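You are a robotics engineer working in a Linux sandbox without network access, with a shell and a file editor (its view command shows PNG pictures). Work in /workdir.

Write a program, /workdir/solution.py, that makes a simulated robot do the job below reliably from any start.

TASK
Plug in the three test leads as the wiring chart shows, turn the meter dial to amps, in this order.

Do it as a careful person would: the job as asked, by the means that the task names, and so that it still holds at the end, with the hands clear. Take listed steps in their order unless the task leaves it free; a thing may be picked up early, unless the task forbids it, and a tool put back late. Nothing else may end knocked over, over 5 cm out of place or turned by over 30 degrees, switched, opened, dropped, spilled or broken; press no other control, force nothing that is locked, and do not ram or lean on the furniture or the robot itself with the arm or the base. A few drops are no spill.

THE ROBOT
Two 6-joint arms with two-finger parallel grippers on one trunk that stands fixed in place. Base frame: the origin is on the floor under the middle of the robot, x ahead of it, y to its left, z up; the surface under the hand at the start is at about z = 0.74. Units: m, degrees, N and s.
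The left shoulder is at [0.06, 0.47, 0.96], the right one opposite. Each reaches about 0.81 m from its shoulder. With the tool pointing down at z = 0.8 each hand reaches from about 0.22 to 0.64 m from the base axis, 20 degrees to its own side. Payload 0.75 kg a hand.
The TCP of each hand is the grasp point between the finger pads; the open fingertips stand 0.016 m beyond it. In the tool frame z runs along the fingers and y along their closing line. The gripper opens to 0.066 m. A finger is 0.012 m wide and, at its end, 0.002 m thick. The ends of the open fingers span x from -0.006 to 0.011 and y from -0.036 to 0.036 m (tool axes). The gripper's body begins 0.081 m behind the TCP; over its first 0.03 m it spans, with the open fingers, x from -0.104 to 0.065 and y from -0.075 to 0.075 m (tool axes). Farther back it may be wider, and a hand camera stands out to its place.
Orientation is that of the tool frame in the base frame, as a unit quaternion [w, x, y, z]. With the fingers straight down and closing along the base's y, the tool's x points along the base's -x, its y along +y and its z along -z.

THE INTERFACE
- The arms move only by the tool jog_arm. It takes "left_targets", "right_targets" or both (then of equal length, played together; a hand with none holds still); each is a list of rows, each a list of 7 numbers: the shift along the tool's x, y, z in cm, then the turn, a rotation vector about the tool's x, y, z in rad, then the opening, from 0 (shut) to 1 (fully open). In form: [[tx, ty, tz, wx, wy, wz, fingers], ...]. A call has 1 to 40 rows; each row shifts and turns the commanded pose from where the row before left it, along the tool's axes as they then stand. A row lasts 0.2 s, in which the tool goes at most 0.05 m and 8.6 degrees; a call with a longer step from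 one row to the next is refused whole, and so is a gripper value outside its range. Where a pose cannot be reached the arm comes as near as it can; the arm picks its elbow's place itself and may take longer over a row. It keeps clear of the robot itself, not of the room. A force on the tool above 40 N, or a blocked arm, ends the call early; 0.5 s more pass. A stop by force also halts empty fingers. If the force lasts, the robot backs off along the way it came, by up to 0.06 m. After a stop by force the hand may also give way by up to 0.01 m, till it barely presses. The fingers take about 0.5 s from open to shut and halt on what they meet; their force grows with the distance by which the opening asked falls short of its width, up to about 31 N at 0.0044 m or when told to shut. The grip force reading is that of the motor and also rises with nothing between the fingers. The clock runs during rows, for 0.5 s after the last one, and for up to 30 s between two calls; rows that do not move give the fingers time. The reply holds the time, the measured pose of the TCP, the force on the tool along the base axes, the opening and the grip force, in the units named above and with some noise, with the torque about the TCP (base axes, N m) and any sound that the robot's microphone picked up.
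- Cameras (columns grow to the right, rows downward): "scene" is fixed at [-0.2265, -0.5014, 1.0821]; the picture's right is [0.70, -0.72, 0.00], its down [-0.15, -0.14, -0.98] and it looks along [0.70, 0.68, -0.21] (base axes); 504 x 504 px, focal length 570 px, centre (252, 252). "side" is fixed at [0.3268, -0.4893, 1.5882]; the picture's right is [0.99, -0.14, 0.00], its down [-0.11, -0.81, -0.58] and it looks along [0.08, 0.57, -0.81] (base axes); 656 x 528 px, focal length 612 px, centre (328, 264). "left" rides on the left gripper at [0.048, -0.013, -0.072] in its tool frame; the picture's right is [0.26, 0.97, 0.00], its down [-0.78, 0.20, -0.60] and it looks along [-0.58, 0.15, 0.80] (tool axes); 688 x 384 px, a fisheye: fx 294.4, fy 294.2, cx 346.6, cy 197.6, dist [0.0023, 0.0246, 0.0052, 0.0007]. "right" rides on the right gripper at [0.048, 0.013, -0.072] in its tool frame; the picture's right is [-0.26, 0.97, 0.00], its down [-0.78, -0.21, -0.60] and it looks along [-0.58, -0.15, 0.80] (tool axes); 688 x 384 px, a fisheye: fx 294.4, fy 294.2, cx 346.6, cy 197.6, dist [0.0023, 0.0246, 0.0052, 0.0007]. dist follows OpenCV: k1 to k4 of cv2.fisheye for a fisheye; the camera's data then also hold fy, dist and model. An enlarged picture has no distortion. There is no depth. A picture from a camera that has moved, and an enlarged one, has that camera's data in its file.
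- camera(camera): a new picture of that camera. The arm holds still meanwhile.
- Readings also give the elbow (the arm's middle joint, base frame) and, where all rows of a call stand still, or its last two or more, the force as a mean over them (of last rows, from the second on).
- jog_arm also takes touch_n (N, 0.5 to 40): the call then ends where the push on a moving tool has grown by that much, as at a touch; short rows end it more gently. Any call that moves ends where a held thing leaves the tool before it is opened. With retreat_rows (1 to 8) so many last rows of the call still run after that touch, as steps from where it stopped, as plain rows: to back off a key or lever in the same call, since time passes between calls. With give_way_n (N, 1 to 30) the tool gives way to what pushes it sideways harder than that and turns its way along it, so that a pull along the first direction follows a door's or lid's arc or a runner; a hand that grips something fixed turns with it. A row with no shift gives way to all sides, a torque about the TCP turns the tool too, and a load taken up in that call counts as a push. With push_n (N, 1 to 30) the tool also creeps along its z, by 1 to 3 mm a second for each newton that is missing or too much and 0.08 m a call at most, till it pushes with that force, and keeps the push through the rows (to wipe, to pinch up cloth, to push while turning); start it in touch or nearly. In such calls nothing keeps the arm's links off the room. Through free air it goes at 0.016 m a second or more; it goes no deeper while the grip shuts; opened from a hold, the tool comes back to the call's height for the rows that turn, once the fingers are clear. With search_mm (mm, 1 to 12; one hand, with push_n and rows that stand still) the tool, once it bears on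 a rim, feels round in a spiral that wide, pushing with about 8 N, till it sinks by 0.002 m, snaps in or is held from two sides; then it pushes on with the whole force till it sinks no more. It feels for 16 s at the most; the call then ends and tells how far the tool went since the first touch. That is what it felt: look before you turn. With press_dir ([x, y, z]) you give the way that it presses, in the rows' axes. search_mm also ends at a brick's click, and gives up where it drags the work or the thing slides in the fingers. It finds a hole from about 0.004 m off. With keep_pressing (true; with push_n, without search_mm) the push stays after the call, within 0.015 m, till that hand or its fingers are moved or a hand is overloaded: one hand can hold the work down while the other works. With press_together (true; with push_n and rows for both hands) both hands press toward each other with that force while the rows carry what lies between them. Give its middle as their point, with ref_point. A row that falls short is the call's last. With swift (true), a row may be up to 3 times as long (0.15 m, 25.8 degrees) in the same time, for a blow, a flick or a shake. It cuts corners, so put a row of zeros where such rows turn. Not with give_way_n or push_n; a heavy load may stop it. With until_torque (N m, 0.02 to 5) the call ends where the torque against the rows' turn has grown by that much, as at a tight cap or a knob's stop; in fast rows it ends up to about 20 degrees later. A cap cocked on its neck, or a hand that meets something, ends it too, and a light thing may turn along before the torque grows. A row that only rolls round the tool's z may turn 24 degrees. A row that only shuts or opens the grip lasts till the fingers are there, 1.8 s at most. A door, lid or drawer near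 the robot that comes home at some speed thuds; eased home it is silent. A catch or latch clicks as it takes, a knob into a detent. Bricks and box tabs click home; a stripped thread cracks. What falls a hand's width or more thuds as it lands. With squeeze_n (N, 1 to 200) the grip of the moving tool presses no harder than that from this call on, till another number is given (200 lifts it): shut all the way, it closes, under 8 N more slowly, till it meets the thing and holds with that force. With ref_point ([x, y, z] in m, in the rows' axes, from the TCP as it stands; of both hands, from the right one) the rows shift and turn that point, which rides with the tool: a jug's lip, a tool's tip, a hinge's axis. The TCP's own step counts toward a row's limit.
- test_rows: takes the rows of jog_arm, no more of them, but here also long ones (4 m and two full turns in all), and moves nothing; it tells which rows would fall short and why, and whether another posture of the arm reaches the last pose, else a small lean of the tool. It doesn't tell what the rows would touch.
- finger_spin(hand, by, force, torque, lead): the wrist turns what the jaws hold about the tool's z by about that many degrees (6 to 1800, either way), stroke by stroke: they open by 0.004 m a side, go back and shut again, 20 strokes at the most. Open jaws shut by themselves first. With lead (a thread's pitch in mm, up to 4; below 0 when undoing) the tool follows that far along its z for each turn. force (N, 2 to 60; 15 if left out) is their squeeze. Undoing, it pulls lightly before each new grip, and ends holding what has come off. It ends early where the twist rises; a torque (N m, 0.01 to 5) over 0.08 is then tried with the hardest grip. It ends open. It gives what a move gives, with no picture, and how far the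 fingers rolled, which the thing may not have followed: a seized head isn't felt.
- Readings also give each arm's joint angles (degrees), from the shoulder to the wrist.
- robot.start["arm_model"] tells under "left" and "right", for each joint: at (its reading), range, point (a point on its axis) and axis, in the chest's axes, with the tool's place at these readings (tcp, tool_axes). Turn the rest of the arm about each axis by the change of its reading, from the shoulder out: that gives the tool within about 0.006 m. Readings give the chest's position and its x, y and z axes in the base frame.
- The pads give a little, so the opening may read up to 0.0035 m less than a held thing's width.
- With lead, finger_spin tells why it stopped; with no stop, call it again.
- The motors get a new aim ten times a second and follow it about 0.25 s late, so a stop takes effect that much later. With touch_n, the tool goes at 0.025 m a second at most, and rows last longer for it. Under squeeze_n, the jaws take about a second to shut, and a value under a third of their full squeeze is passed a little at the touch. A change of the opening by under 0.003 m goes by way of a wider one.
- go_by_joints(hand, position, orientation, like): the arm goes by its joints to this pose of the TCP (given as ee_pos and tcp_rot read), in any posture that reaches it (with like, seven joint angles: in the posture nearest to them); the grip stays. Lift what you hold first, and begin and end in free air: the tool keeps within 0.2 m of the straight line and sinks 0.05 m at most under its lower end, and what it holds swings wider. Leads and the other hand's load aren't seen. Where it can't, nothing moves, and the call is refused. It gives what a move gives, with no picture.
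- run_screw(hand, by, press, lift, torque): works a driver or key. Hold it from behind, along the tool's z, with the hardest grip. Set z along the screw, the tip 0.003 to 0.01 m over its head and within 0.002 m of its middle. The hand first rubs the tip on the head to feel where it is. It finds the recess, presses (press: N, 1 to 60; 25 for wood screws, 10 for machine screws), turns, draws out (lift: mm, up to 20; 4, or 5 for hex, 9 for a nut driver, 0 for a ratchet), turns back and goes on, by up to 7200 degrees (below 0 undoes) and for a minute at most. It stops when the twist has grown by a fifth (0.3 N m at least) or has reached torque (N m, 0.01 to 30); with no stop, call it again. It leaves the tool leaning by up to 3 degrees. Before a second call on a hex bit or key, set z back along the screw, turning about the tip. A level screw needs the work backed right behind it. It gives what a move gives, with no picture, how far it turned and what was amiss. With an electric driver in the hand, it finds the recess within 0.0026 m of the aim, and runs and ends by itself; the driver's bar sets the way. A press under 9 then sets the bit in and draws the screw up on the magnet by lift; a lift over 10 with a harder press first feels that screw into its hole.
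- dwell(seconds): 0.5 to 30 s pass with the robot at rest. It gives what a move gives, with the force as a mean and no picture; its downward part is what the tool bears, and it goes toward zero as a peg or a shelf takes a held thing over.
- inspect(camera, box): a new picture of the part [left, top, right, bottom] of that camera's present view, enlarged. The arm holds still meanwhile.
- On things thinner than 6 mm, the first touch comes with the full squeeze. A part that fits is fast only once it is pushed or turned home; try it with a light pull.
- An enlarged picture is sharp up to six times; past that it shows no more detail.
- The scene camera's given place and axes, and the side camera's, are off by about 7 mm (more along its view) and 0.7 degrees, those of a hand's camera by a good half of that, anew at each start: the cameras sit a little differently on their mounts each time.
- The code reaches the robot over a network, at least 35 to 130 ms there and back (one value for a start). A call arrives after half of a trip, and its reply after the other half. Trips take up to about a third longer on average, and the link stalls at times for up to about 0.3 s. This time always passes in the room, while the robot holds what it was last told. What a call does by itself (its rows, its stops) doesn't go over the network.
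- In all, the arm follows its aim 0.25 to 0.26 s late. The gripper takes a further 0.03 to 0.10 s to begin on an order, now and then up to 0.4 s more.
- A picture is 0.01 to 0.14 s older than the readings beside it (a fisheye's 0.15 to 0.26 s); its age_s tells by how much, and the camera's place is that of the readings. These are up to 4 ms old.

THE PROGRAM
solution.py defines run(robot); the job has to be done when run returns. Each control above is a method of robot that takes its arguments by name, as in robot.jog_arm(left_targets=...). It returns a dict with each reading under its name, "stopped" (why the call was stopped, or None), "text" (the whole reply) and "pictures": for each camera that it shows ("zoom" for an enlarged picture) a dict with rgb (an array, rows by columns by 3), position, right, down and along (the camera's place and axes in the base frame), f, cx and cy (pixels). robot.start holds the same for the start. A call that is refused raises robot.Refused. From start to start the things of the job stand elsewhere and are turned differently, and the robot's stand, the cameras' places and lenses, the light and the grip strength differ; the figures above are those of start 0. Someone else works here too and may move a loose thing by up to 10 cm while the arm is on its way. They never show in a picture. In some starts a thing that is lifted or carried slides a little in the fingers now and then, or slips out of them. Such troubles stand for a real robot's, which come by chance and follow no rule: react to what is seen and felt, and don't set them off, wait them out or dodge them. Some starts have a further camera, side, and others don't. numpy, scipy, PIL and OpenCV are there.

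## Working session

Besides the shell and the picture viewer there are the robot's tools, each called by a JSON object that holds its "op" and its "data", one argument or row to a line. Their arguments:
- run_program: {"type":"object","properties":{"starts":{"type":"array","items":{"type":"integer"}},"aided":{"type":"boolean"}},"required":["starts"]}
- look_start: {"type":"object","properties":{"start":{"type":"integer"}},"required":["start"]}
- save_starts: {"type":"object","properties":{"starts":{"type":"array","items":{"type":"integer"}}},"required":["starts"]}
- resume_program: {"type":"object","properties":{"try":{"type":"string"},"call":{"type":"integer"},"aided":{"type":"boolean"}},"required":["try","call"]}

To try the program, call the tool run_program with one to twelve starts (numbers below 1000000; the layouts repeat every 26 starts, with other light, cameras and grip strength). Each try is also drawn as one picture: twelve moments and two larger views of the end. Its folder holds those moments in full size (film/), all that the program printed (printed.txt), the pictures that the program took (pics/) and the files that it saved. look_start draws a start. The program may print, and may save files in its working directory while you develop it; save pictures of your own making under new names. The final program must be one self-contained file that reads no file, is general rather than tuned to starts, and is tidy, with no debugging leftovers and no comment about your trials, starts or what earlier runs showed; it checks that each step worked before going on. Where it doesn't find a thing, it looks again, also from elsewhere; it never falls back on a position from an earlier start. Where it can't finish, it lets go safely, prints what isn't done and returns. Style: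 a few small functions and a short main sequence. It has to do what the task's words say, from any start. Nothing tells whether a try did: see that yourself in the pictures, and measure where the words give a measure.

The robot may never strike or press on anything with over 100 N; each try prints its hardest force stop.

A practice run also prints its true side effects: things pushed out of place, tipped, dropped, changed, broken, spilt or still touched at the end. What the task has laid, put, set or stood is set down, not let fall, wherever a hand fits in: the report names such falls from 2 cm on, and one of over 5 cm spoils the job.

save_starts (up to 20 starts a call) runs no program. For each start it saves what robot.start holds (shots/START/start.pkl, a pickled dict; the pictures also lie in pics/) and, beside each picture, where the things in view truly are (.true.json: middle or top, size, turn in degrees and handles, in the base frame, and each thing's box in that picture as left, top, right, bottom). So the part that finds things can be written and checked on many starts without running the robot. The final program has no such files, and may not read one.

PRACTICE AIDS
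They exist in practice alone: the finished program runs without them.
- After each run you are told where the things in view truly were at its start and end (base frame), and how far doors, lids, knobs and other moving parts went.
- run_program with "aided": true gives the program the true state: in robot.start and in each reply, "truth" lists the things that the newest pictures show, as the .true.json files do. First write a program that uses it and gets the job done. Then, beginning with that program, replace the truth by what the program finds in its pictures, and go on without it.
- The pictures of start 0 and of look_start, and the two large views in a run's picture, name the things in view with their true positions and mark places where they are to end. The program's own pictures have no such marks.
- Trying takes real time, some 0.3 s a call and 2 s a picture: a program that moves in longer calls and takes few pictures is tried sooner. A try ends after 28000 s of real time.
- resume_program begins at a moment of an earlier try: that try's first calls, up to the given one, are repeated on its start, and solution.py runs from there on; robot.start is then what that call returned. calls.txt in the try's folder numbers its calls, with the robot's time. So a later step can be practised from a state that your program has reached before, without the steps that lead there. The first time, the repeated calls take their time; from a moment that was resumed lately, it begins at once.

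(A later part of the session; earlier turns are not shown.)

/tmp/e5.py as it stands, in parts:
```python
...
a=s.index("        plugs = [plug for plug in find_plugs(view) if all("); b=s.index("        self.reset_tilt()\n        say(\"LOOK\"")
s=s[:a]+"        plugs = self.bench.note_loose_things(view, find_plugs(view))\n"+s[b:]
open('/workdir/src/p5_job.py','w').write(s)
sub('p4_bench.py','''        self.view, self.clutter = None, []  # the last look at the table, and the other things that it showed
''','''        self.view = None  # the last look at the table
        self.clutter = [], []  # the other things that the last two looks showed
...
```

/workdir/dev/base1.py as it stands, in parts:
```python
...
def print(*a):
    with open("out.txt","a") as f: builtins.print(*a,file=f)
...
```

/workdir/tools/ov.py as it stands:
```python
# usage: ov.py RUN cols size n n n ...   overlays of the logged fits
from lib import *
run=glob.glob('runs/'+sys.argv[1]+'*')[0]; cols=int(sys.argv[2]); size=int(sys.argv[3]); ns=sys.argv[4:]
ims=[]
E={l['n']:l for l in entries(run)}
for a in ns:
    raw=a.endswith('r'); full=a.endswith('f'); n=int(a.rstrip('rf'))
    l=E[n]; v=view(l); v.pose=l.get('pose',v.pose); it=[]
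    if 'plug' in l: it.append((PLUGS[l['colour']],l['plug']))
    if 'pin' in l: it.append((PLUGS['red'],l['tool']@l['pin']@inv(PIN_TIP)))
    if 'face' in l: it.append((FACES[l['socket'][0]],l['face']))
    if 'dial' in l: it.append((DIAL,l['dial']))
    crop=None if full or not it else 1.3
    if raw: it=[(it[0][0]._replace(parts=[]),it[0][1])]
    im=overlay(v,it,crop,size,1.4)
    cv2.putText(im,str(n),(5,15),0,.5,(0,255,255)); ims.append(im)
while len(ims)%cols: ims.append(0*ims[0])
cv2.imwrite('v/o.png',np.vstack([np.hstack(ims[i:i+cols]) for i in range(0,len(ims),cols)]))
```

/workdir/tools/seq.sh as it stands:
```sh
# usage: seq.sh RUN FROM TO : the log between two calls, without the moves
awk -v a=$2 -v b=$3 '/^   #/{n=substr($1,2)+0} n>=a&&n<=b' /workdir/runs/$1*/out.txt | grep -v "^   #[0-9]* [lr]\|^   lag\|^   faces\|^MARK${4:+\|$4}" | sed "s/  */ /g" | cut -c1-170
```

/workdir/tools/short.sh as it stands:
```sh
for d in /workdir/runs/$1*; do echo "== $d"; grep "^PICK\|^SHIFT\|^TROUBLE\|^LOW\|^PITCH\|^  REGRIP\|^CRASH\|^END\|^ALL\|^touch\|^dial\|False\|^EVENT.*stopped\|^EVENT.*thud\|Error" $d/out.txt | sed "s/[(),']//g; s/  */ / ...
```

{"op": "run_program", "data": {
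  "starts": [306,269,274,288,281,297,298,303,289,287,304,296]
}}

```text
start 306: the program ran to its end; ended at 566 s after 350 calls; force stops 0; side effects: none; picture: runs/052_start306/film.png
truly, at the start (base frame, m): red test lead middle [0.282, -0.036, 0.743]; red banana plug middle [0.314, 0.224, 0.746], turned -92.0 degrees; red banana plug middle [0.249, -0.296, 0.746], turned -113.0 degrees; yellow test lead middle [0.321, -0.166, 0.743]; yellow banana plug middle [0.316, 0.031, 0.746], turned -71.0 degrees; yellow banana plug middle [0.327, -0.363, 0.746], turned -102.0 degrees; black test lead middle [0.42, -0.005, 0.743]; black banana plug middle [0.457, 0.209, 0.746], turned -86.0 degrees; black banana plug middle [0.383, -0.219, 0.746], turned -122.0 degrees; meter dial middle [0.529, -0.213, 0.782], turned to 0.0 degrees (shut 0.0, open 135.0); orange multimeter middle [0.541, -0.213, 0.758], turned -88.0 degrees; bench supply middle [0.571, 0.091, 0.81], turned -95.0 degrees; teal microscope camera middle [0.303, 0.298, 0.759], turned -84.0 degrees; rubber eye cup middle [0.372, 0.322, 0.747], turned -90.0 degrees; eyepiece middle [0.438, 0.322, 0.764], turned -90.0 degrees; test jig middle [0.584, -0.075, 0.759], turned -74.0 degrees
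truly, at the end (base frame, m): red test lead middle [0.416, -0.05, 0.781]; red banana plug middle [0.465, 0.071, 0.782], turned 84.0 degrees; red banana plug middle [0.475, -0.185, 0.789], turned 161.0 degrees; yellow test lead middle [0.543, -0.185, 0.88]; yellow banana plug middle [0.55, -0.106, 0.781], turned 6.0 degrees; yellow banana plug middle [0.476, -0.211, 0.789], turned 172.0 degrees; black test lead middle [0.463, 0.036, 0.781]; black banana plug middle [0.471, 0.13, 0.782], turned 84.0 degrees; black banana plug middle [0.539, -0.067, 0.781], turned -175.0 degrees; meter dial middle [0.532, -0.21, 0.782], turned to 134.8 degrees (shut 0.0, open 135.0); short spacer middle [0.303, 0.436, 0.751], turned -97.0 degrees; red column knob middle [0.303, 0.367, 0.748], turned -90.0 degrees; teal microscope camera middle [0.303, 0.298, 0.759], turned -84.0 degrees; long spacer middle [0.303, 0.506, 0.76], turned -85.0 degrees; camera adapter middle [0.372, 0.472, 0.761], turned -90.0 degrees; rubber eye cup middle [0.372, 0.392, 0.747], turned -90.0 degrees
truly, parts that move: meter dial turns from 0 (shut) to 135 (open) degrees: 0 at the start, 0 to 135 on the way, 134.8 at the end
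All three leads are plugged in, and the dial points at amps.

start 269: the program ran to its end; ended at 585 s after 360 calls; force stops 0; side effects: none; picture: runs/052_start269/film.png
truly, at the start (base frame, m): red test lead middle [0.329, 0.057, 0.743]; red banana plug middle [0.298, 0.316, 0.746], turned -140.0 degrees; red banana plug middle [0.368, -0.203, 0.746], turned -35.0 degrees; yellow test lead middle [0.353, 0.043, 0.744]; yellow banana plug middle [0.369, 0.239, 0.746], turned -43.0 degrees; yellow banana plug middle [0.324, -0.152, 0.746], turned -136.0 degrees; black test lead middle [0.389, 0.094, 0.743]; black banana plug middle [0.406, 0.31, 0.746], turned -83.0 degrees; black banana plug middle [0.373, -0.123, 0.746], turned -116.0 degrees; meter dial middle [0.536, -0.131, 0.782], turned to 0.0 degrees (shut 0.0, open 135.0); orange multimeter middle [0.547, -0.134, 0.758], turned -103.0 degrees; bench supply middle [0.561, 0.243, 0.81], turned -59.0 degrees; teal microscope camera middle [0.303, 0.398, 0.759], turned -84.0 degrees; test jig middle [0.573, 0.037, 0.759], turned -63.0 degrees; rubber eye cup middle [0.372, 0.422, 0.747], turned -90.0 degrees; eyepiece middle [0.438, 0.422, 0.764], turned -90.0 degrees
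truly, at the end (base frame, m): red test lead middle [0.432, 0.029, 0.773]; red banana plug middle [0.488, 0.164, 0.782], turned 68.0 degrees; red banana plug middle [0.489, -0.091, 0.789], turned 147.0 degrees; yellow test lead middle [0.504, -0.012, 0.801]; yellow banana plug middle [0.544, 0.001, 0.781], turned 17.0 degrees; yellow banana plug middle [0.483, -0.116, 0.789], turned 166.0 degrees; black test lead middle [0.462, 0.11, 0.779]; black banana plug middle [0.457, 0.215, 0.782], turned 97.0 degrees; black banana plug middle [0.527, 0.037, 0.781], turned 176.0 degrees; meter dial middle [0.537, -0.129, 0.782], turned to 134.0 degrees (shut 0.0, open 135.0); teal microscope camera middle [0.303, 0.398, 0.759], turned -84.0 degrees; red column knob middle [0.303, 0.467, 0.748], turned -90.0 degrees; rubber eye cup middle [0.372, 0.422, 0.747], turned -90.0 degrees; short spacer middle [0.303, 0.535, 0.751], turned -97.0 degrees; rubber eye cup middle [0.372, 0.492, 0.747], turned -90.0 degrees; eyepiece middle [0.438, 0.422, 0.764], turned -90.0 degrees
truly, parts that move: meter dial turns from 0 (shut) to 135 (open) degrees: 0 at the start, 0 to 135 on the way, 134 at the end
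All three leads are plugged in, and the dial points at amps.

start 274: the program ran to its end; ended at 629 s after 381 calls; force stops 0; side effects: none; picture: runs/052_start274/film.png
truly, at the start (base frame, m): red test lead middle [0.286, 0.112, 0.743]; red banana plug middle [0.255, 0.372, 0.746], turned -56.0 degrees; red banana plug middle [0.318, -0.148, 0.746], turned -110.0 degrees; yellow test lead middle [0.286, 0.052, 0.745]; yellow banana plug middle [0.314, 0.241, 0.746], turned -62.0 degrees; yellow banana plug middle [0.265, -0.14, 0.746], turned -104.0 degrees; black test lead middle [0.462, 0.203, 0.743]; black banana plug middle [0.51, 0.415, 0.746], turned -89.0 degrees; black banana plug middle [0.416, -0.009, 0.746], turned -125.0 degrees; meter dial middle [0.54, -0.069, 0.782], turned to 0.0 degrees (shut 0.0, open 135.0); bench supply middle [0.579, 0.278, 0.81], turned -96.0 degrees; orange multimeter middle [0.552, -0.072, 0.758], turned -105.0 degrees; test jig middle [0.522, 0.11, 0.759], turned -81.0 degrees; teal microscope camera middle [0.303, 0.498, 0.759], turned -84.0 degrees; eyepiece middle [0.438, 0.522, 0.764], turned -90.0 degrees; rubber eye cup middle [0.372, 0.522, 0.747], turned -90.0 degrees
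truly, at the end (base frame, m): red test lead middle [0.436, 0.119, 0.783]; red banana plug middle [0.473, 0.255, 0.782], turned 85.0 degrees; red banana plug middle [0.498, -0.023, 0.789], turned 163.0 degrees; yellow test lead middle [0.513, 0.003, 0.884]; yellow banana plug middle [0.483, 0.084, 0.781], turned 10.0 degrees; yellow banana plug middle [0.491, -0.048, 0.79], turned 74.0 degrees; black test lead middle [0.438, 0.229, 0.779]; black banana plug middle [0.478, 0.315, 0.782], turned 84.0 degrees; black banana plug middle [0.477, 0.123, 0.781], turned -172.0 degrees; meter dial middle [0.544, -0.064, 0.782], turned to 133.9 degrees (shut 0.0, open 135.0); teal microscope camera middle [0.303, 0.498, 0.759], turned -84.0 degrees; rubber eye cup middle [0.372, 0.522, 0.747], turned -90.0 degrees; red column knob middle [0.303, 0.567, 0.748], turned -90.0 degrees; eyepiece middle [0.438, 0.522, 0.764], turned -90.0 degrees; rubber eye cup middle [0.372, 0.592, 0.747], turned -90.0 degrees; short spacer middle [0.303, 0.635, 0.751], turned -97.0 degrees
truly, parts that move: meter dial turns from 0 (shut) to 135 (open) degrees: 0 at the start, 0 to 135 on the way, 133.9 at the end
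All three leads are plugged in, and the dial points at amps.

start 288: the program ran to its end; ended at 790 s after 531 calls; force stops 0; side effects: none; picture: runs/052_start288/film.png
truly, at the start (base frame, m): red test lead middle [0.229, 0.015, 0.743]; red banana plug middle [0.223, 0.277, 0.746], turned -83.0 degrees; red banana plug middle [0.234, -0.247, 0.746], turned -105.0 degrees; yellow test lead middle [0.37, 0.143, 0.743]; yellow banana plug middle [0.383, 0.34, 0.746], turned -75.0 degrees; yellow banana plug middle [0.359, -0.053, 0.746], turned -155.0 degrees; black test lead middle [0.368, -0.02, 0.743]; black banana plug middle [0.294, 0.185, 0.746], turned -153.0 degrees; black banana plug middle [0.423, -0.23, 0.746], turned 24.0 degrees; meter dial middle [0.521, -0.107, 0.782], turned to 0.0 degrees (shut 0.0, open 135.0); orange multimeter middle [0.533, -0.107, 0.758], turned -91.0 degrees; teal microscope camera middle [0.303, 0.398, 0.759], turned -84.0 degrees; rubber eye cup middle [0.372, 0.422, 0.747], turned -90.0 degrees; eyepiece middle [0.438, 0.422, 0.764], turned -90.0 degrees; test jig middle [0.597, 0.026, 0.759], turned -77.0 degrees; bench supply middle [0.656, 0.251, 0.81], turned -63.0 degrees
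truly, at the end (base frame, m): red test lead middle [0.492, 0.028, 0.784]; red banana plug middle [0.577, 0.178, 0.782], turned -50.0 degrees; red banana plug middle [0.466, -0.079, 0.789], turned 149.0 degrees; yellow test lead middle [0.515, -0.017, 0.799]; yellow banana plug middle [0.465, -0.105, 0.789], turned 179.0 degrees; yellow banana plug middle [0.56, -0.002, 0.781], turned -17.0 degrees; black test lead middle [0.564, 0.105, 0.782]; black banana plug middle [0.55, 0.232, 0.782], turned -19.0 degrees; black banana plug middle [0.552, 0.037, 0.781], turned 172.0 degrees; meter dial middle [0.521, -0.107, 0.782], turned to 135.0 degrees (shut 0.0, open 135.0); teal microscope camera middle [0.303, 0.398, 0.759], turned -84.0 degrees; red column knob middle [0.303, 0.467, 0.748], turned -90.0 degrees; rubber eye cup middle [0.372, 0.422, 0.747], turned -90.0 degrees; short spacer middle [0.303, 0.535, 0.751], turned -97.0 degrees; eyepiece middle [0.438, 0.422, 0.764], turned -90.0 degrees; rubber eye cup middle [0.372, 0.492, 0.747], turned -90.0 degrees
truly, parts that move: meter dial turns from 0 (shut) to 135 (open) degrees: 0 at the start, 0 to 135 on the way, 135 at the end
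All three leads are plugged in, and the dial points at amps.

start 281: the program ran to its end; ended at 646 s after 374 calls; force stops 0; side effects: none; picture: runs/052_start281/film.png
truly, at the start (base frame, m): red test lead middle [0.232, -0.03, 0.743]; red banana plug middle [0.22, 0.232, 0.746], turned -82.0 degrees; red banana plug middle [0.245, -0.292, 0.746], turned -103.0 degrees; yellow test lead middle [0.354, -0.094, 0.743]; yellow banana plug middle [0.363, 0.103, 0.746], turned -75.0 degrees; yellow banana plug middle [0.346, -0.291, 0.746], turned -105.0 degrees; black test lead middle [0.39, -0.079, 0.743]; black banana plug middle [0.4, 0.138, 0.746], turned -79.0 degrees; black banana plug middle [0.381, -0.296, 0.746], turned -115.0 degrees; meter dial middle [0.512, -0.255, 0.782], turned to 0.0 degrees (shut 0.0, open 135.0); test jig middle [0.516, -0.095, 0.759], turned -96.0 degrees; bench supply middle [0.572, 0.133, 0.81], turned -74.0 degrees; teal microscope camera middle [0.303, 0.298, 0.759], turned -84.0 degrees; orange multimeter middle [0.524, -0.256, 0.758], turned -94.0 degrees; rubber eye cup middle [0.372, 0.322, 0.747], turned -90.0 degrees; eyepiece middle [0.438, 0.322, 0.764], turned -90.0 degrees
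truly, at the end (base frame, m): red test lead middle [0.386, -0.095, 0.792]; red banana plug middle [0.461, -0.222, 0.789], turned -34.0 degrees; red banana plug middle [0.481, 0.075, 0.782], turned -75.0 degrees; yellow test lead middle [0.494, -0.185, 0.886]; yellow banana plug middle [0.472, -0.11, 0.781], turned -6.0 degrees; yellow banana plug middle [0.459, -0.248, 0.789], turned 176.0 degrees; black test lead middle [0.436, 0.027, 0.784]; black banana plug middle [0.464, 0.132, 0.782], turned 7.0 degrees; black banana plug middle [0.476, -0.071, 0.781], turned 176.0 degrees; meter dial middle [0.515, -0.253, 0.782], turned to 134.6 degrees (shut 0.0, open 135.0); short spacer middle [0.303, 0.435, 0.751], turned -97.0 degrees; red column knob middle [0.303, 0.367, 0.748], turned -90.0 degrees; long spacer middle [0.303, 0.505, 0.76], turned -85.0 degrees; teal microscope camera middle [0.303, 0.298, 0.759], turned -84.0 degrees; camera adapter middle [0.372, 0.472, 0.761], turned -90.0 degrees; rubber eye cup middle [0.372, 0.392, 0.747], turned -90.0 degrees
truly, parts that move: meter dial turns from 0 (shut) to 135 (open) degrees: 0 at the start, 0 to 134.6 on the way, 134.6 at the end
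All three leads are plugged in, and the dial points at amps.

start 297: the program ran to its end; ended at 728 s after 446 calls; force stops 0; side effects: none; picture: runs/052_start297/film.png
truly, at the start (base frame, m): red test lead middle [0.268, -0.013, 0.743]; red banana plug middle [0.244, 0.248, 0.746], turned -79.0 degrees; red banana plug middle [0.292, -0.274, 0.746], turned -101.0 degrees; yellow test lead middle [0.316, -0.007, 0.743]; yellow banana plug middle [0.308, 0.189, 0.746], turned -70.0 degrees; yellow banana plug middle [0.325, -0.204, 0.746], turned -101.0 degrees; black test lead middle [0.419, -0.023, 0.743]; black banana plug middle [0.435, 0.194, 0.746], turned -81.0 degrees; black banana plug middle [0.403, -0.239, 0.746], turned -116.0 degrees; meter dial middle [0.531, -0.226, 0.782], turned to 0.0 degrees (shut 0.0, open 135.0); bench supply middle [0.56, 0.142, 0.81], turned -84.0 degrees; test jig middle [0.576, -0.06, 0.759], turned -106.0 degrees; teal microscope camera middle [0.303, 0.298, 0.759], turned -84.0 degrees; eyepiece middle [0.438, 0.322, 0.764], turned -90.0 degrees; rubber eye cup middle [0.372, 0.322, 0.747], turned -90.0 degrees; orange multimeter middle [0.543, -0.228, 0.758], turned -98.0 degrees
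truly, at the end (base frame, m): red test lead middle [0.436, -0.034, 0.785]; red banana plug middle [0.464, 0.119, 0.782], turned -86.0 degrees; red banana plug middle [0.481, -0.191, 0.79], turned 153.0 degrees; yellow test lead middle [0.525, -0.155, 0.886]; yellow banana plug middle [0.531, -0.068, 0.782], turned -16.0 degrees; yellow banana plug middle [0.478, -0.217, 0.789], turned 172.0 degrees; black test lead middle [0.469, 0.074, 0.782]; black banana plug middle [0.463, 0.178, 0.782], turned 88.0 degrees; black banana plug middle [0.541, -0.029, 0.781], turned 175.0 degrees; meter dial middle [0.533, -0.225, 0.782], turned to 135.0 degrees (shut 0.0, open 135.0); short spacer middle [0.303, 0.435, 0.751], turned -97.0 degrees; red column knob middle [0.303, 0.367, 0.748], turned -90.0 degrees; long spacer middle [0.303, 0.505, 0.76], turned -85.0 degrees; teal microscope camera middle [0.303, 0.298, 0.759], turned -84.0 degrees; camera adapter middle [0.372, 0.472, 0.761], turned -90.0 degrees; rubber eye cup middle [0.372, 0.392, 0.747], turned -90.0 degrees
truly, parts that move: meter dial turns from 0 (shut) to 135 (open) degrees: 0 at the start, 0 to 135 on the way, 135 at the end
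Trying again: the plug didn't go into supply -
All three leads are plugged in, and the dial points at amps.

start 298: the program ran to its end; ended at 731 s after 425 calls; force stops 0; side effects: none; picture: runs/052_start298/film.png
truly, at the start (base frame, m): red test lead middle [0.266, 0.004, 0.743]; red banana plug middle [0.243, 0.265, 0.746], turned -80.0 degrees; red banana plug middle [0.289, -0.257, 0.746], turned -101.0 degrees; yellow test lead middle [0.375, 0.146, 0.743]; yellow banana plug middle [0.431, 0.334, 0.746], turned -89.0 degrees; yellow banana plug middle [0.319, -0.044, 0.746], turned -119.0 degrees; black test lead middle [0.42, -0.019, 0.743]; black banana plug middle [0.423, 0.198, 0.746], turned -77.0 degrees; black banana plug middle [0.418, -0.236, 0.746], turned -113.0 degrees; meter dial middle [0.568, -0.125, 0.782], turned to 0.0 degrees (shut 0.0, open 135.0); orange multimeter middle [0.58, -0.125, 0.758], turned -92.0 degrees; test jig middle [0.537, 0.024, 0.759], turned -79.0 degrees; bench supply middle [0.564, 0.209, 0.81], turned -83.0 degrees; teal microscope camera middle [0.303, 0.398, 0.759], turned -84.0 degrees
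truly, at the end (base frame, m): red test lead middle [0.411, 0.008, 0.789]; red banana plug middle [0.517, -0.091, 0.789], turned -23.0 degrees; red banana plug middle [0.465, 0.166, 0.782], turned -84.0 degrees; yellow test lead middle [0.55, -0.068, 0.879]; yellow banana plug middle [0.5, -0.004, 0.781], turned -1.0 degrees; yellow banana plug middle [0.516, -0.117, 0.789], turned 177.0 degrees; black test lead middle [0.429, 0.126, 0.782]; black banana plug middle [0.458, 0.226, 0.782], turned 95.0 degrees; black banana plug middle [0.492, 0.035, 0.781], turned -170.0 degrees; meter dial middle [0.572, -0.121, 0.782], turned to 133.6 degrees (shut 0.0, open 135.0); teal microscope camera middle [0.303, 0.398, 0.759], turned -84.0 degrees; red column knob middle [0.303, 0.467, 0.748], turned -90.0 degrees; rubber eye cup middle [0.372, 0.422, 0.747], turned -90.0 degrees; short spacer middle [0.303, 0.535, 0.751], turned -97.0 degrees; rubber eye cup middle [0.372, 0.492, 0.747], turned -90.0 degrees; eyepiece middle [0.438, 0.422, 0.764], turned -90.0 degrees
truly, parts that move: meter dial turns from 0 (shut) to 135 (open) degrees: 0 at the start, 0 to 135 on the way, 133.6 at the end
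All three leads are plugged in, and the dial points at amps.

start 303: the program ran to its end; ended at 586 s after 351 calls; force stops 0; side effects: none; picture: runs/052_start303/film.png
truly, at the start (base frame, m): red test lead middle [0.337, -0.097, 0.743]; red banana plug middle [0.341, 0.164, 0.746], turned -86.0 degrees; red banana plug middle [0.333, -0.36, 0.746], turned -107.0 degrees; yellow test lead middle [0.381, -0.075, 0.743]; yellow banana plug middle [0.412, 0.12, 0.746], turned -82.0 degrees; yellow banana plug middle [0.35, -0.27, 0.746], turned -112.0 degrees; black test lead middle [0.472, -0.115, 0.743]; black banana plug middle [0.476, 0.102, 0.746], turned -78.0 degrees; black banana plug middle [0.468, -0.331, 0.746], turned -113.0 degrees; meter dial middle [0.577, -0.215, 0.782], turned to 0.0 degrees (shut 0.0, open 135.0); orange multimeter middle [0.589, -0.216, 0.758], turned -97.0 degrees; teal microscope camera middle [0.353, 0.298, 0.759], turned -84.0 degrees; test jig middle [0.601, -0.057, 0.759], turned -104.0 degrees
truly, at the end (base frame, m): red test lead middle [0.505, -0.043, 0.781]; red banana plug middle [0.563, 0.11, 0.782], turned -56.0 degrees; red banana plug middle [0.525, -0.182, 0.789], turned 144.0 degrees; yellow test lead middle [0.563, -0.15, 0.886]; yellow banana plug middle [0.555, -0.066, 0.781], turned -3.0 degrees; yellow banana plug middle [0.522, -0.208, 0.789], turned 173.0 degrees; black test lead middle [0.51, 0.069, 0.784]; black banana plug middle [0.549, 0.168, 0.782], turned -64.0 degrees; black banana plug middle [0.565, -0.027, 0.781], turned -174.0 degrees; meter dial middle [0.577, -0.215, 0.782], turned to 135.0 degrees (shut 0.0, open 135.0); short spacer middle [0.353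, 0.435, 0.751], turned -97.0 degrees; red column knob middle [0.353, 0.367, 0.748], turned -90.0 degrees; teal microscope camera middle [0.353, 0.298, 0.759], turned -84.0 degrees; long spacer middle [0.353, 0.505, 0.76], turned -85.0 degrees; camera adapter middle [0.422, 0.472, 0.761], turned -90.0 degrees; rubber eye cup middle [0.422, 0.392, 0.747], turned -90.0 degrees
truly, parts that move: meter dial turns from 0 (shut) to 135 (open) degrees: 0 at the start, 0 to 135 on the way, 135 at the end
All three leads are plugged in, and the dial points at amps.

start 289: the program ran to its end; ended at 514 s after 316 calls; force stops 0; side effects: none; picture: runs/052_start289/film.png
truly, at the start (base frame, m): red test lead middle [0.244, -0.041, 0.743]; red banana plug middle [0.256, 0.22, 0.746], turned -87.0 degrees; red banana plug middle [0.231, -0.303, 0.746], turned -109.0 degrees; yellow test lead middle [0.382, -0.087, 0.743]; yellow banana plug middle [0.421, 0.106, 0.746], turned -84.0 degrees; yellow banana plug middle [0.344, -0.28, 0.746], turned -114.0 degrees; black test lead middle [0.48, -0.059, 0.756]; black banana plug middle [0.494, 0.155, 0.746], turned -30.0 degrees; black banana plug middle [0.438, -0.275, 0.746], turned 136.0 degrees; meter dial middle [0.56, -0.136, 0.782], turned to 0.0 degrees (shut 0.0, open 135.0); test jig middle [0.529, 0.021, 0.759], turned -68.0 degrees; bench supply middle [0.615, 0.193, 0.81], turned -90.0 degrees; orange multimeter middle [0.572, -0.134, 0.758], turned -82.0 degrees; teal microscope camera middle [0.303, 0.348, 0.759], turned -84.0 degrees; eyepiece middle [0.438, 0.372, 0.764], turned -90.0 degrees; rubber eye cup middle [0.372, 0.372, 0.747], turned -90.0 degrees
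truly, at the end (base frame, m): red test lead middle [0.452, 0.028, 0.788]; red banana plug middle [0.512, 0.163, 0.782], turned 90.0 degrees; red banana plug middle [0.502, -0.115, 0.789], turned 167.0 degrees; yellow test lead middle [0.478, -0.032, 0.801]; yellow banana plug middle [0.498, -0.013, 0.781], turned 13.0 degrees; yellow banana plug middle [0.505, -0.141, 0.789], turned 179.0 degrees; black test lead middle [0.432, 0.092, 0.775]; black banana plug middle [0.512, 0.223, 0.782], turned 89.0 degrees; black banana plug middle [0.483, 0.024, 0.781], turned -157.0 degrees; meter dial middle [0.56, -0.134, 0.782], turned to 134.3 degrees (shut 0.0, open 135.0); teal microscope camera middle [0.303, 0.348, 0.759], turned -84.0 degrees; red column knob middle [0.303, 0.417, 0.748], turned -90.0 degrees; short spacer middle [0.303, 0.485, 0.751], turned -97.0 degrees; rubber eye cup middle [0.372, 0.372, 0.747], turned -90.0 degrees; rubber eye cup middle [0.372, 0.442, 0.747], turned -90.0 degrees; long spacer middle [0.303, 0.555, 0.76], turned -85.0 degrees
truly, parts that move: meter dial turns from 0 (shut) to 135 (open) degrees: 0 at the start, 0 to 135 on the way, 134.3 at the end
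All three leads are plugged in, and the dial points at amps.

start 287: the program ran to its end; ended at 655 s after 365 calls; force stops 0; side effects: none; picture: runs/052_start287/film.png
truly, at the start (base frame, m): red test lead middle [0.248, 0.059, 0.743]; red banana plug middle [0.25, 0.321, 0.746], turned -85.0 degrees; red banana plug middle [0.246, -0.203, 0.746], turned -107.0 degrees; yellow test lead middle [0.341, -0.027, 0.743]; yellow banana plug middle [0.333, 0.169, 0.746], turned -70.0 degrees; yellow banana plug middle [0.349, -0.225, 0.746], turned -101.0 degrees; black test lead middle [0.396, 0.108, 0.743]; black banana plug middle [0.365, 0.323, 0.746], turned -68.0 degrees; black banana plug middle [0.429, -0.106, 0.746], turned -104.0 degrees; meter dial middle [0.556, -0.094, 0.782], turned to 0.0 degrees (shut 0.0, open 135.0); bench supply middle [0.543, 0.259, 0.81], turned -76.0 degrees; test jig middle [0.551, 0.047, 0.759], turned -96.0 degrees; orange multimeter middle [0.568, -0.092, 0.758], turned -80.0 degrees; teal microscope camera middle [0.303, 0.398, 0.759], turned -84.0 degrees; eyepiece middle [0.438, 0.422, 0.764], turned -90.0 degrees; rubber eye cup middle [0.372, 0.422, 0.747], turned -90.0 degrees
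truly, at the end (base frame, m): red test lead middle [0.434, 0.06, 0.782]; red banana plug middle [0.45, 0.205, 0.782], turned -24.0 degrees; red banana plug middle [0.501, -0.069, 0.789], turned 161.0 degrees; yellow test lead middle [0.526, -0.041, 0.891]; yellow banana plug middle [0.507, 0.031, 0.781], turned -6.0 degrees; yellow banana plug middle [0.505, -0.094, 0.789], turned -180.0 degrees; black test lead middle [0.437, 0.16, 0.777]; black banana plug middle [0.435, 0.263, 0.782], turned -23.0 degrees; black banana plug middle [0.511, 0.071, 0.781], turned 173.0 degrees; meter dial middle [0.56, -0.085, 0.782], turned to 134.5 degrees (shut 0.0, open 135.0); teal microscope camera middle [0.303, 0.398, 0.759], turned -84.0 degrees; red column knob middle [0.303, 0.467, 0.748], turned -90.0 degrees; rubber eye cup middle [0.372, 0.422, 0.747], turned -90.0 degrees; short spacer middle [0.303, 0.535, 0.751], turned -97.0 degrees; rubber eye cup middle [0.372, 0.492, 0.747], turned -90.0 degrees; eyepiece middle [0.438, 0.422, 0.764], turned -90.0 degrees
truly, parts that move: meter dial turns from 0 (shut) to 135 (open) degrees: 0 at the start, 0 to 135 on the way, 134.5 at the end
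Trying again: the jig isn't where it was seen
All three leads are plugged in, and the dial points at amps.

start 304: the program ran to its end; ended at 644 s after 363 calls; force stops 0; side effects: none; picture: runs/052_start304/film.png
truly, at the start (base frame, m): red test lead middle [0.26, 0.068, 0.743]; red banana plug middle [0.254, 0.329, 0.746], turned -83.0 degrees; red banana plug middle [0.265, -0.194, 0.746], turned -105.0 degrees; yellow test lead middle [0.391, 0.06, 0.744]; yellow banana plug middle [0.347, 0.252, 0.746], turned -133.0 degrees; yellow banana plug middle [0.441, -0.131, 0.746], turned -9.0 degrees; black test lead middle [0.416, 0.037, 0.743]; black banana plug middle [0.477, 0.245, 0.746], turned -89.0 degrees; black banana plug middle [0.357, -0.172, 0.746], turned -127.0 degrees; meter dial middle [0.554, -0.189, 0.782], turned to 0.0 degrees (shut 0.0, open 135.0); orange multimeter middle [0.566, -0.189, 0.758], turned -92.0 degrees; teal microscope camera middle [0.303, 0.348, 0.759], turned -84.0 degrees; test jig middle [0.581, -0.049, 0.759], turned -112.0 degrees
truly, at the end (base frame, m): red test lead middle [0.495, -0.016, 0.783]; red banana plug middle [0.574, 0.13, 0.782], turned -72.0 degrees; red banana plug middle [0.501, -0.158, 0.789], turned 147.0 degrees; yellow test lead middle [0.547, -0.122, 0.886]; yellow banana plug middle [0.535, -0.051, 0.781], turned -21.0 degrees; yellow banana plug middle [0.5, -0.184, 0.789], turned -93.0 degrees; black test lead middle [0.53, 0.081, 0.781]; black banana plug middle [0.564, 0.189, 0.782], turned 93.0 degrees; black banana plug middle [0.55, -0.014, 0.781], turned 167.0 degrees; meter dial middle [0.556, -0.186, 0.782], turned to 134.8 degrees (shut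 0.0, open 135.0); teal microscope camera middle [0.303, 0.348, 0.759], turned -84.0 degrees; red column knob middle [0.303, 0.417, 0.748], turned -90.0 degrees; short spacer middle [0.303, 0.485, 0.751], turned -97.0 degrees; rubber eye cup middle [0.372, 0.372, 0.747], turned -90.0 degrees; rubber eye cup middle [0.372, 0.442, 0.747], turned -90.0 degrees; long spacer middle [0.303, 0.555, 0.76], turned -85.0 degrees
truly, parts that move: meter dial turns from 0 (shut) to 135 (open) degrees: 0 at the start, 0 to 135 on the way, 134.8 at the end
All three leads are plugged in, and the dial points at amps.

start 296: the program ran to its end; ended at 721 s after 422 calls; force stops 1, the hardest at 40 N; side effects: none; picture: runs/052_start296/film.png
truly, at the start (base frame, m): red test lead middle [0.279, -0.031, 0.743]; red banana plug middle [0.273, 0.231, 0.746], turned -83.0 degrees; red banana plug middle [0.285, -0.293, 0.746], turned -105.0 degrees; yellow test lead middle [0.321, 0.045, 0.743]; yellow banana plug middle [0.308, 0.241, 0.746], turned -69.0 degrees; yellow banana plug middle [0.335, -0.152, 0.746], turned -99.0 degrees; black test lead middle [0.409, 0.051, 0.743]; black banana plug middle [0.397, 0.267, 0.746], turned -74.0 degrees; black banana plug middle [0.421, -0.166, 0.746], turned -109.0 degrees; meter dial middle [0.552, -0.19, 0.782], turned to 0.0 degrees (shut 0.0, open 135.0); orange multimeter middle [0.564, -0.192, 0.758], turned -98.0 degrees; bench supply middle [0.576, 0.162, 0.81], turned -83.0 degrees; teal microscope camera middle [0.303, 0.348, 0.759], turned -84.0 degrees
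truly, at the end (base frame, m): red test lead middle [0.445, -0.022, 0.78]; red banana plug middle [0.477, 0.121, 0.782], turned -65.0 degrees; red banana plug middle [0.501, -0.156, 0.789], turned 143.0 degrees; yellow test lead middle [0.525, -0.069, 0.809]; yellow banana plug middle [0.568, -0.044, 0.781], turned 8.0 degrees; yellow banana plug middle [0.497, -0.182, 0.79], turned 171.0 degrees; black test lead middle [0.467, 0.084, 0.783]; black banana plug middle [0.47, 0.18, 0.782], turned 95.0 degrees; black banana plug middle [0.557, -0.005, 0.781], turned -174.0 degrees; meter dial middle [0.552, -0.19, 0.782], turned to 135.0 degrees (shut 0.0, open 135.0); teal microscope camera middle [0.303, 0.348, 0.759], turned -84.0 degrees; red column knob middle [0.303, 0.417, 0.748], turned -90.0 degrees; short spacer middle [0.303, 0.485, 0.751], turned -97.0 degrees; rubber eye cup middle [0.372, 0.442, 0.747], turned -90.0 degrees; rubber eye cup middle [0.372, 0.372, 0.747], turned -90.0 degrees; long spacer middle [0.303, 0.555, 0.76], turned -85.0 degrees
truly, parts that move: meter dial turns from 0 (shut) to 135 (open) degrees: 0 at the start, 0 to 135 on the way, 135 at the end
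Trying again: the left arm stopped early
All three leads are plugged in, and the dial points at amps.
```

```bash
cd /workdir && cp -r src src_052 && for r in 296 287 297 288; do sh tools/short.sh 052_start$r | cut -c1-110 | grep -v "^dial\|^ALL\|^END" | awk '/^PICK|^SHIFT/{p=$0;next} {if(p)print p;p="";print}' ; done; n=$(grep -m1 "^TROUBLE" runs/052_start296/out.txt | awk '{print substr($2,2)}'); awk -v a=$((n-6)) -v b=$n '/^   #/{n=substr($1,2)+0} n>=a&&n<=b' runs/052_start296/out.txt | grep -v "^   lag\|^   faces\|^   hole" | sed "s/  */ /g; s/rt=[0-9]* //" | cut -c1-150; n=$(grep -m1 "^TROUBLE" runs/052_start287/out.txt | awk '{print substr($2,2)}'); sh tools/seq.sh 052_start287 $((n-4)) $n
```

```text
== /workdir/runs/052_start296
PICK yellow 420 -11 746|-39 right for jig + [40. 7. 24. 0.]
touch [-2. 0.7 0.1] on face [ 0. 1.1 -2.5]
PICK red 270 227 743|92 left for supply + [40. 0. 12. 0.]
EVENT #247 stopped in row 1 left hand: the force on the tool passed its limit at 40 N the readings are from af
TROUBLE #247 the left arm stopped early
== /workdir/runs/052_start287
PICK black 428 -84 744|-75 left for jig - [40. 0. 0. 0.]
LOW socket 0.11541788991594465
TROUBLE #86 the jig isnt where it was seen
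PICK black 427 -83 744|-80 left for jig - [ 40. 7. -12. 0.]
touch [-1.7 2.3 -2.4] on face [ 0. 2.1 -4.4]
== /workdir/runs/052_start297
PICK black 347 206 742|100 left for supply - [40. 0. 0. 0.]
PITCH 6 [0.51 0.44 0.51]
PITCH 10 [0.5 0.48 0.52]
 REGRIP 9.5 10.9 [ 8.6 -0. -0.1] [ 0 -2 0] s [0 0 0] F [-6 11 3]
LOW socket 0.10789530440640546
 REGRIP 12.0 13.1 [10.3 2.4 -3.6] [-1 0 1] s [ 0 -1 1] F [ 4 -15 -6]
RESULT supply - False
TROUBLE #140 the plug didnt go into supply -
== /workdir/runs/052_start288
PICK black 322 182 741|109 left for supply - [40. 0. 0. 0.]
touch [ 1.3 -0.4 -0.3] on face [ 0. -0.1 1.9]
touch [-0.5 -0.7 1.6] on face [ 0. -0.8 0.7]
touch [-1.1 -2.7 -2.4] on face [ 0. -3. -4.3]
PICK black 322 40 741|-172 left for jig - [40. 0. 24. 0.]
PITCH 10 [0.4 0.29 0.41]
touch [-1.4 2.9 -0.6] on face [ 0. 2.7 -2.6]
PICK yellow 360 -53 744|-110 left for jig + [26. 0. 12. 0.]
touch [ 0.9 -0.1 -0.1] on face [0. 0.2 2.6]
touch [-1.2 3.9 -1.1] on face [ 0. 3.5 -5.2]
touch [ 0.6 0.7 -1.8] on face [0. 1. 0.2]
PICK yellow 374 -144 741|-116 right for meter COM [26. 0. 0. 0.]
touch [ 1.3 -0.8 -0.5] on face [ 0. -1.6 3.4]
touch [-1.6 -0.4 -0.2] on face [ 0. 0.4 -4.6]
touch [ 0.5 -1.1 -2.2] on face [ 0. -1.4 -0.7]
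 #241 l1 t=408.8 p=[268.5 216. 752.1] q=[ 56 43 96 -9 77 -13] F=[-2.3 2.9 7.9] w=25.9
 step [-1.3 0.5 0. ] [-1 -1 -1] s [2 1 0] F [ 8 -3 2]
 #242 l1 t=409.6 p=[268.7 216.1 752. ] q=[ 56 43 96 -9 77 -13] F=[-0.3 -4.8 16.6] w=25.5
 step [-1.2 0.6 0.2] [-1 -1 -1] s [ 5 0 -1] F [17 5 0]
 #243 l1 t=410.4 p=[268.7 216.1 752. ] q=[ 56 43 96 -9 77 -13] F=[ 2.4 -6.3 11. ] w=25.5
 down [-1.2 0.6 0.2] [-1 -1 -1] s [1 0 0] F [11 6 -2]
 #244 l1 t=411.4 p=[269.5 216.3 752.2] q=[ 56 43 96 -9 77 -13] F=[ 3.3 -5.8 10.3] w=17.8
 #245 l1 t=412.3 p=[269.6 216.3 752.2] q=[ 56 43 96 -9 77 -13] F=[ 1.6 -5.4 16.6] w=17.8
 step [ 0. -0. 0.1] [0 0 0] s [ 5 0 -1] F [17 5 -2]
 #246 l1 t=413.1 p=[269.6 216.3 752.2] q=[ 56 43 96 -9 77 -13] F=[ 2.6 -7.7 12.4] w=17.8
 down [ 0. -0. 0.1] [0 0 0] s [1 0 0] F [12 8 -3]
 #247 l1 t=413.9 p=[269.4 216.9 752.6] q=[ 56 43 96 -9 77 -13] F=[-5.2 6.5 2.5] w=16.6
EVENT #247 stopped in row 1 (left hand): the force on the tool passed its limit at 40 N (the readings are from after the stop); the commanded pose is 
TROUBLE #247 the left arm stopped early
width 10.9
 #83 pic
in hand [-2. 0.3 -0. ] pitch 1.2 tip [ 1.5 0.2 -4.2]
INSERT ('jig', '-') left bearing [ 9. -80.] [ 53. 49. 74. -62. 42. 95.]
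 #86 pic
LOW socket 0.11541788991594465
TROUBLE #86 the jig isn't where it was seen
```

```bash
cd /workdir && python3 tools/ov.py 052_start287 1 330 86f && cp v/o.png v/a.png; python3 tools/ov.py 052_start296 1 330 $(awk '/ pic$/{n=substr($1,2)+0; if(n<247)m=n} END{print m"f"}' runs/052_start296/out.txt) && cp v/o.png v/b.png; L=$(awk '/ pic$/{n=substr($1,2)+0; if(n>55&&n<140)printf n"f "}' runs/052_start297/out.txt); echo $L; python3 tools/ov.py 052_start297 4 330 $L; python3 -c "
import cv2,numpy as np
o=cv2.imread('v/o.png');a=cv2.imread('v/a.png');b=cv2.imread('v/b.png')
cv2.imwrite('v/o.png',cv2.resize(np.vstack([np.hstack([a,b,0*a,0*a]),o]),None,fx=.85,fy=.85,interpolation=cv2.INTER_AREA))"; grep "^LOOK" runs/052_start287/out.txt | grep -o "'jig': '[^']*'" | head -12 | tr '\n' ' '; grep "^tilt" runs/052_start287/out.txt | head -3
```

```text
57f 59f 72f 75f 78f 102f 120f
'jig': '(556 44 770|-95)' 'jig': '(562 28 770|-100)' 'jig': '(550 40 770|-95)' 'jig': '(556 45 770|-94)' 'jig': '(565 29 770|-100)' 'jig': '(557 44 770|-94)' 'jig': '(562 30 770|-100)' 'jig': '(551 44 770|-94)' 'jig': '(549 41 770|-95)' 'jig': '(549 41 770|-95)' tilt [ 3.5 -0.5 -0.6]
tilt [ 4.6 -0.1 -0.2]
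tilt [ 4.3 -1.1  0.1]
```

View /workdir/v/o.png

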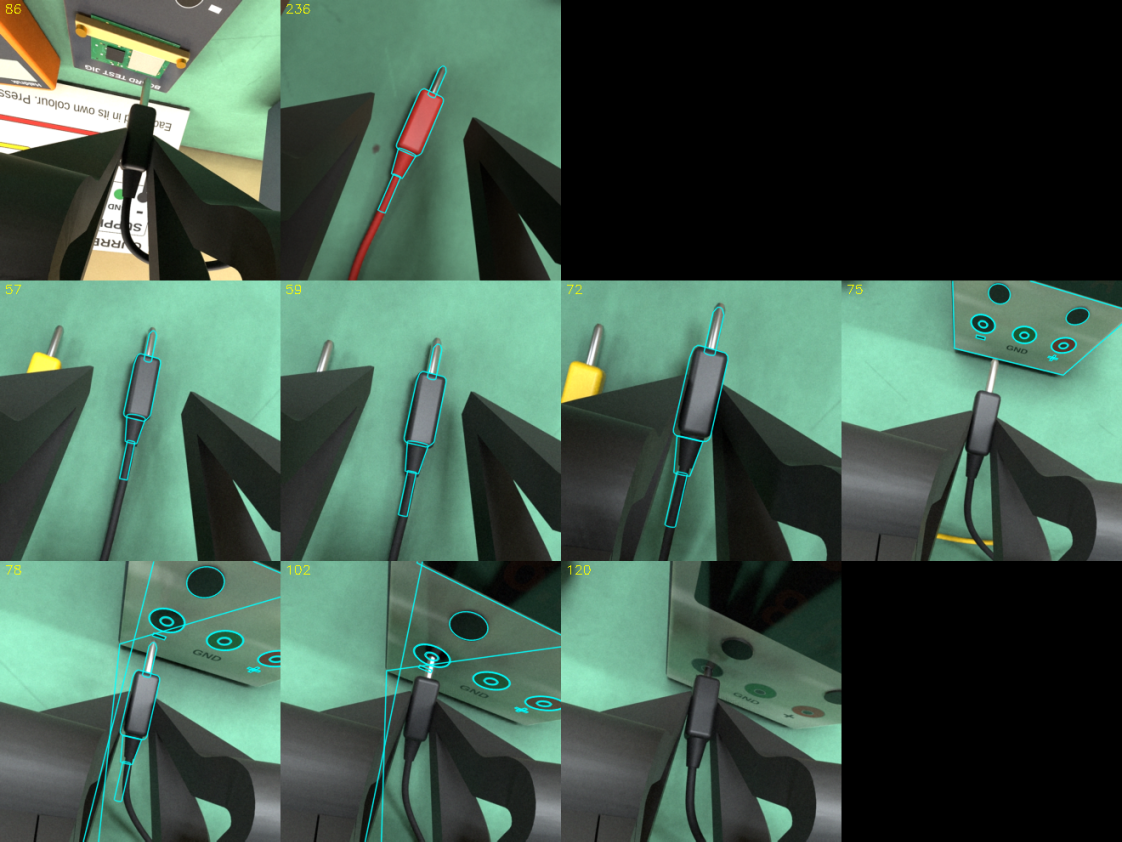

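```bash
cd /workdir && cat > tools/t30.py <<'EOF'
import glob,collections,sys,re
import numpy as np
R=[]
nums=lambda t:[float(x) for x in re.findall(r'-?\d+\.?\d*',t)]
for r in sorted(sum((glob.glob(f'runs/{b}_*/out.txt') for b in sys.argv[1:]),[])):
    for t in open(r):
        if t.startswith('PICK'): col=t.split()[1]
        if t.startswith('in hand'): h=nums(t)
        if t.startswith('INSERT'): n=m=0; dev=t.split("'")[1]; first=np.nan; side=t.split()[3]; pushes=0
        if 'REGRIP' in t: n+=1
        if t.startswith('  push'): pushes+=1
        if t.startswith('touch'):
            m+=1
            if m==1: first=nums(t)[0]
        if t.startswith('RESULT'): R.append((r[5:-8],side,col,dev,h[0],h[3],h[6],first,m,n,t.split()[-1]=='True',pushes))
z=np.array([r[6] for r in R]); bad=np.array([r[8]+r[9]>0 or not r[10] for r in R]); fail=np.array([not r[10] for r in R]); p=np.array([r[5] for r in R]); f=np.array([r[7] for r in R])
for a,b in zip((-20,-7,-5.5,-4,-3,-2,-1,0,1),(-7,-5.5,-4,-3,-2,-1,0,1,9)):
    s=(z>=a)&(z<b); print('z',a,b,s.sum(),'bad',bad[s].sum(),'fail',fail[s].sum(),'first',f[s&np.isfinite(f)].tolist())
for a,b in zip((-30,-4,-1,1,4,8),(-4,-1,1,4,8,40)):
    s=(p>=a)&(p<b); print('pitch',a,b,s.sum(),'bad',bad[s].sum(),'fail',fail[s].sum())
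for c in ('black','yellow','red'): s=np.array([r[2]==c for r in R]); print(c,np.median(z[s]),z[s].std().round(1),bad[s].sum(),s.sum())
for r in R:
    if r[9] or not r[10]: print(r)
EOF
python3 tools/t30.py 049 050 052
```

```text
z -20 -7 6 bad 4 fail 3 first [-1.9, -2.1]
z -7 -5.5 4 bad 2 fail 0 first [-0.7, -1.4]
z -5.5 -4 19 bad 6 fail 0 first [-1.5, -0.0, -1.7, 0.9, -2.0]
z -4 -3 24 bad 3 fail 0 first [0.9, -1.3]
z -3 -2 57 bad 11 fail 1 first [0.8, 1.1, 1.3, 1.0, 0.5, 0.6, -0.6, 1.3, -0.3, 0.8]
z -2 -1 50 bad 6 fail 0 first [-0.9, -0.1, 1.6, 0.1]
z -1 0 35 bad 3 fail 1 first [0.6, -0.4, 1.3]
z 0 1 19 bad 3 fail 1 first [1.8, -0.2]
z 1 9 8 bad 3 fail 0 first [1.5, 2.1, 2.2]
pitch -30 -4 6 bad 3 fail 0
pitch -4 -1 36 bad 4 fail 1
pitch -1 1 145 bad 23 fail 4
pitch 1 4 30 bad 7 fail 0
pitch 4 8 4 bad 3 fail 1
pitch 8 40 1 bad 1 fail 0
black -1.9 2.0 17 76
yellow -2.2 2.1 12 74
red -2.0 1.8 12 72
('049_start255', 'left', 'black', 'supply', -1.4, -0.1, -2.3, 0.8, 5, 5, False, 81)
('049_start255', 'left', 'black', 'supply', -1.0, 8.3, -5.0, nan, 0, 1, True, 24)
('049_start260', 'left', 'red', 'supply', -1.0, -0.0, -1.9, nan, 0, 1, True, 21)
('049_start263', 'right', 'yellow', 'jig', -4.7, 0.0, -10.8, -1.9, 6, 0, False, 30)
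('049_start271', 'left', 'black', 'supply', -3.8, 6.6, -7.4, nan, 0, 4, False, 58)
('050_start265', 'right', 'black', 'jig', -1.4, -0.4, -0.7, 0.6, 5, 1, True, 40)
('050_start267', 'left', 'black', 'supply', -1.8, -0.6, -2.9, nan, 0, 1, True, 22)
('050_start272', 'left', 'black', 'supply', 0.4, -3.0, 0.1, nan, 0, 4, False, 50)
('050_start277', 'right', 'yellow', 'meter', 1.8, 0.0, -1.0, -0.4, 6, 0, False, 30)
('052_start274', 'left', 'red', 'supply', -1.3, 1.3, -3.2, nan, 0, 1, True, 22)
('052_start297', 'left', 'black', 'supply', -2.8, 0.7, -8.4, nan, 0, 2, False, 38)
('052_start298', 'left', 'black', 'supply', -1.9, -1.1, -1.4, nan, 0, 1, True, 18)
```

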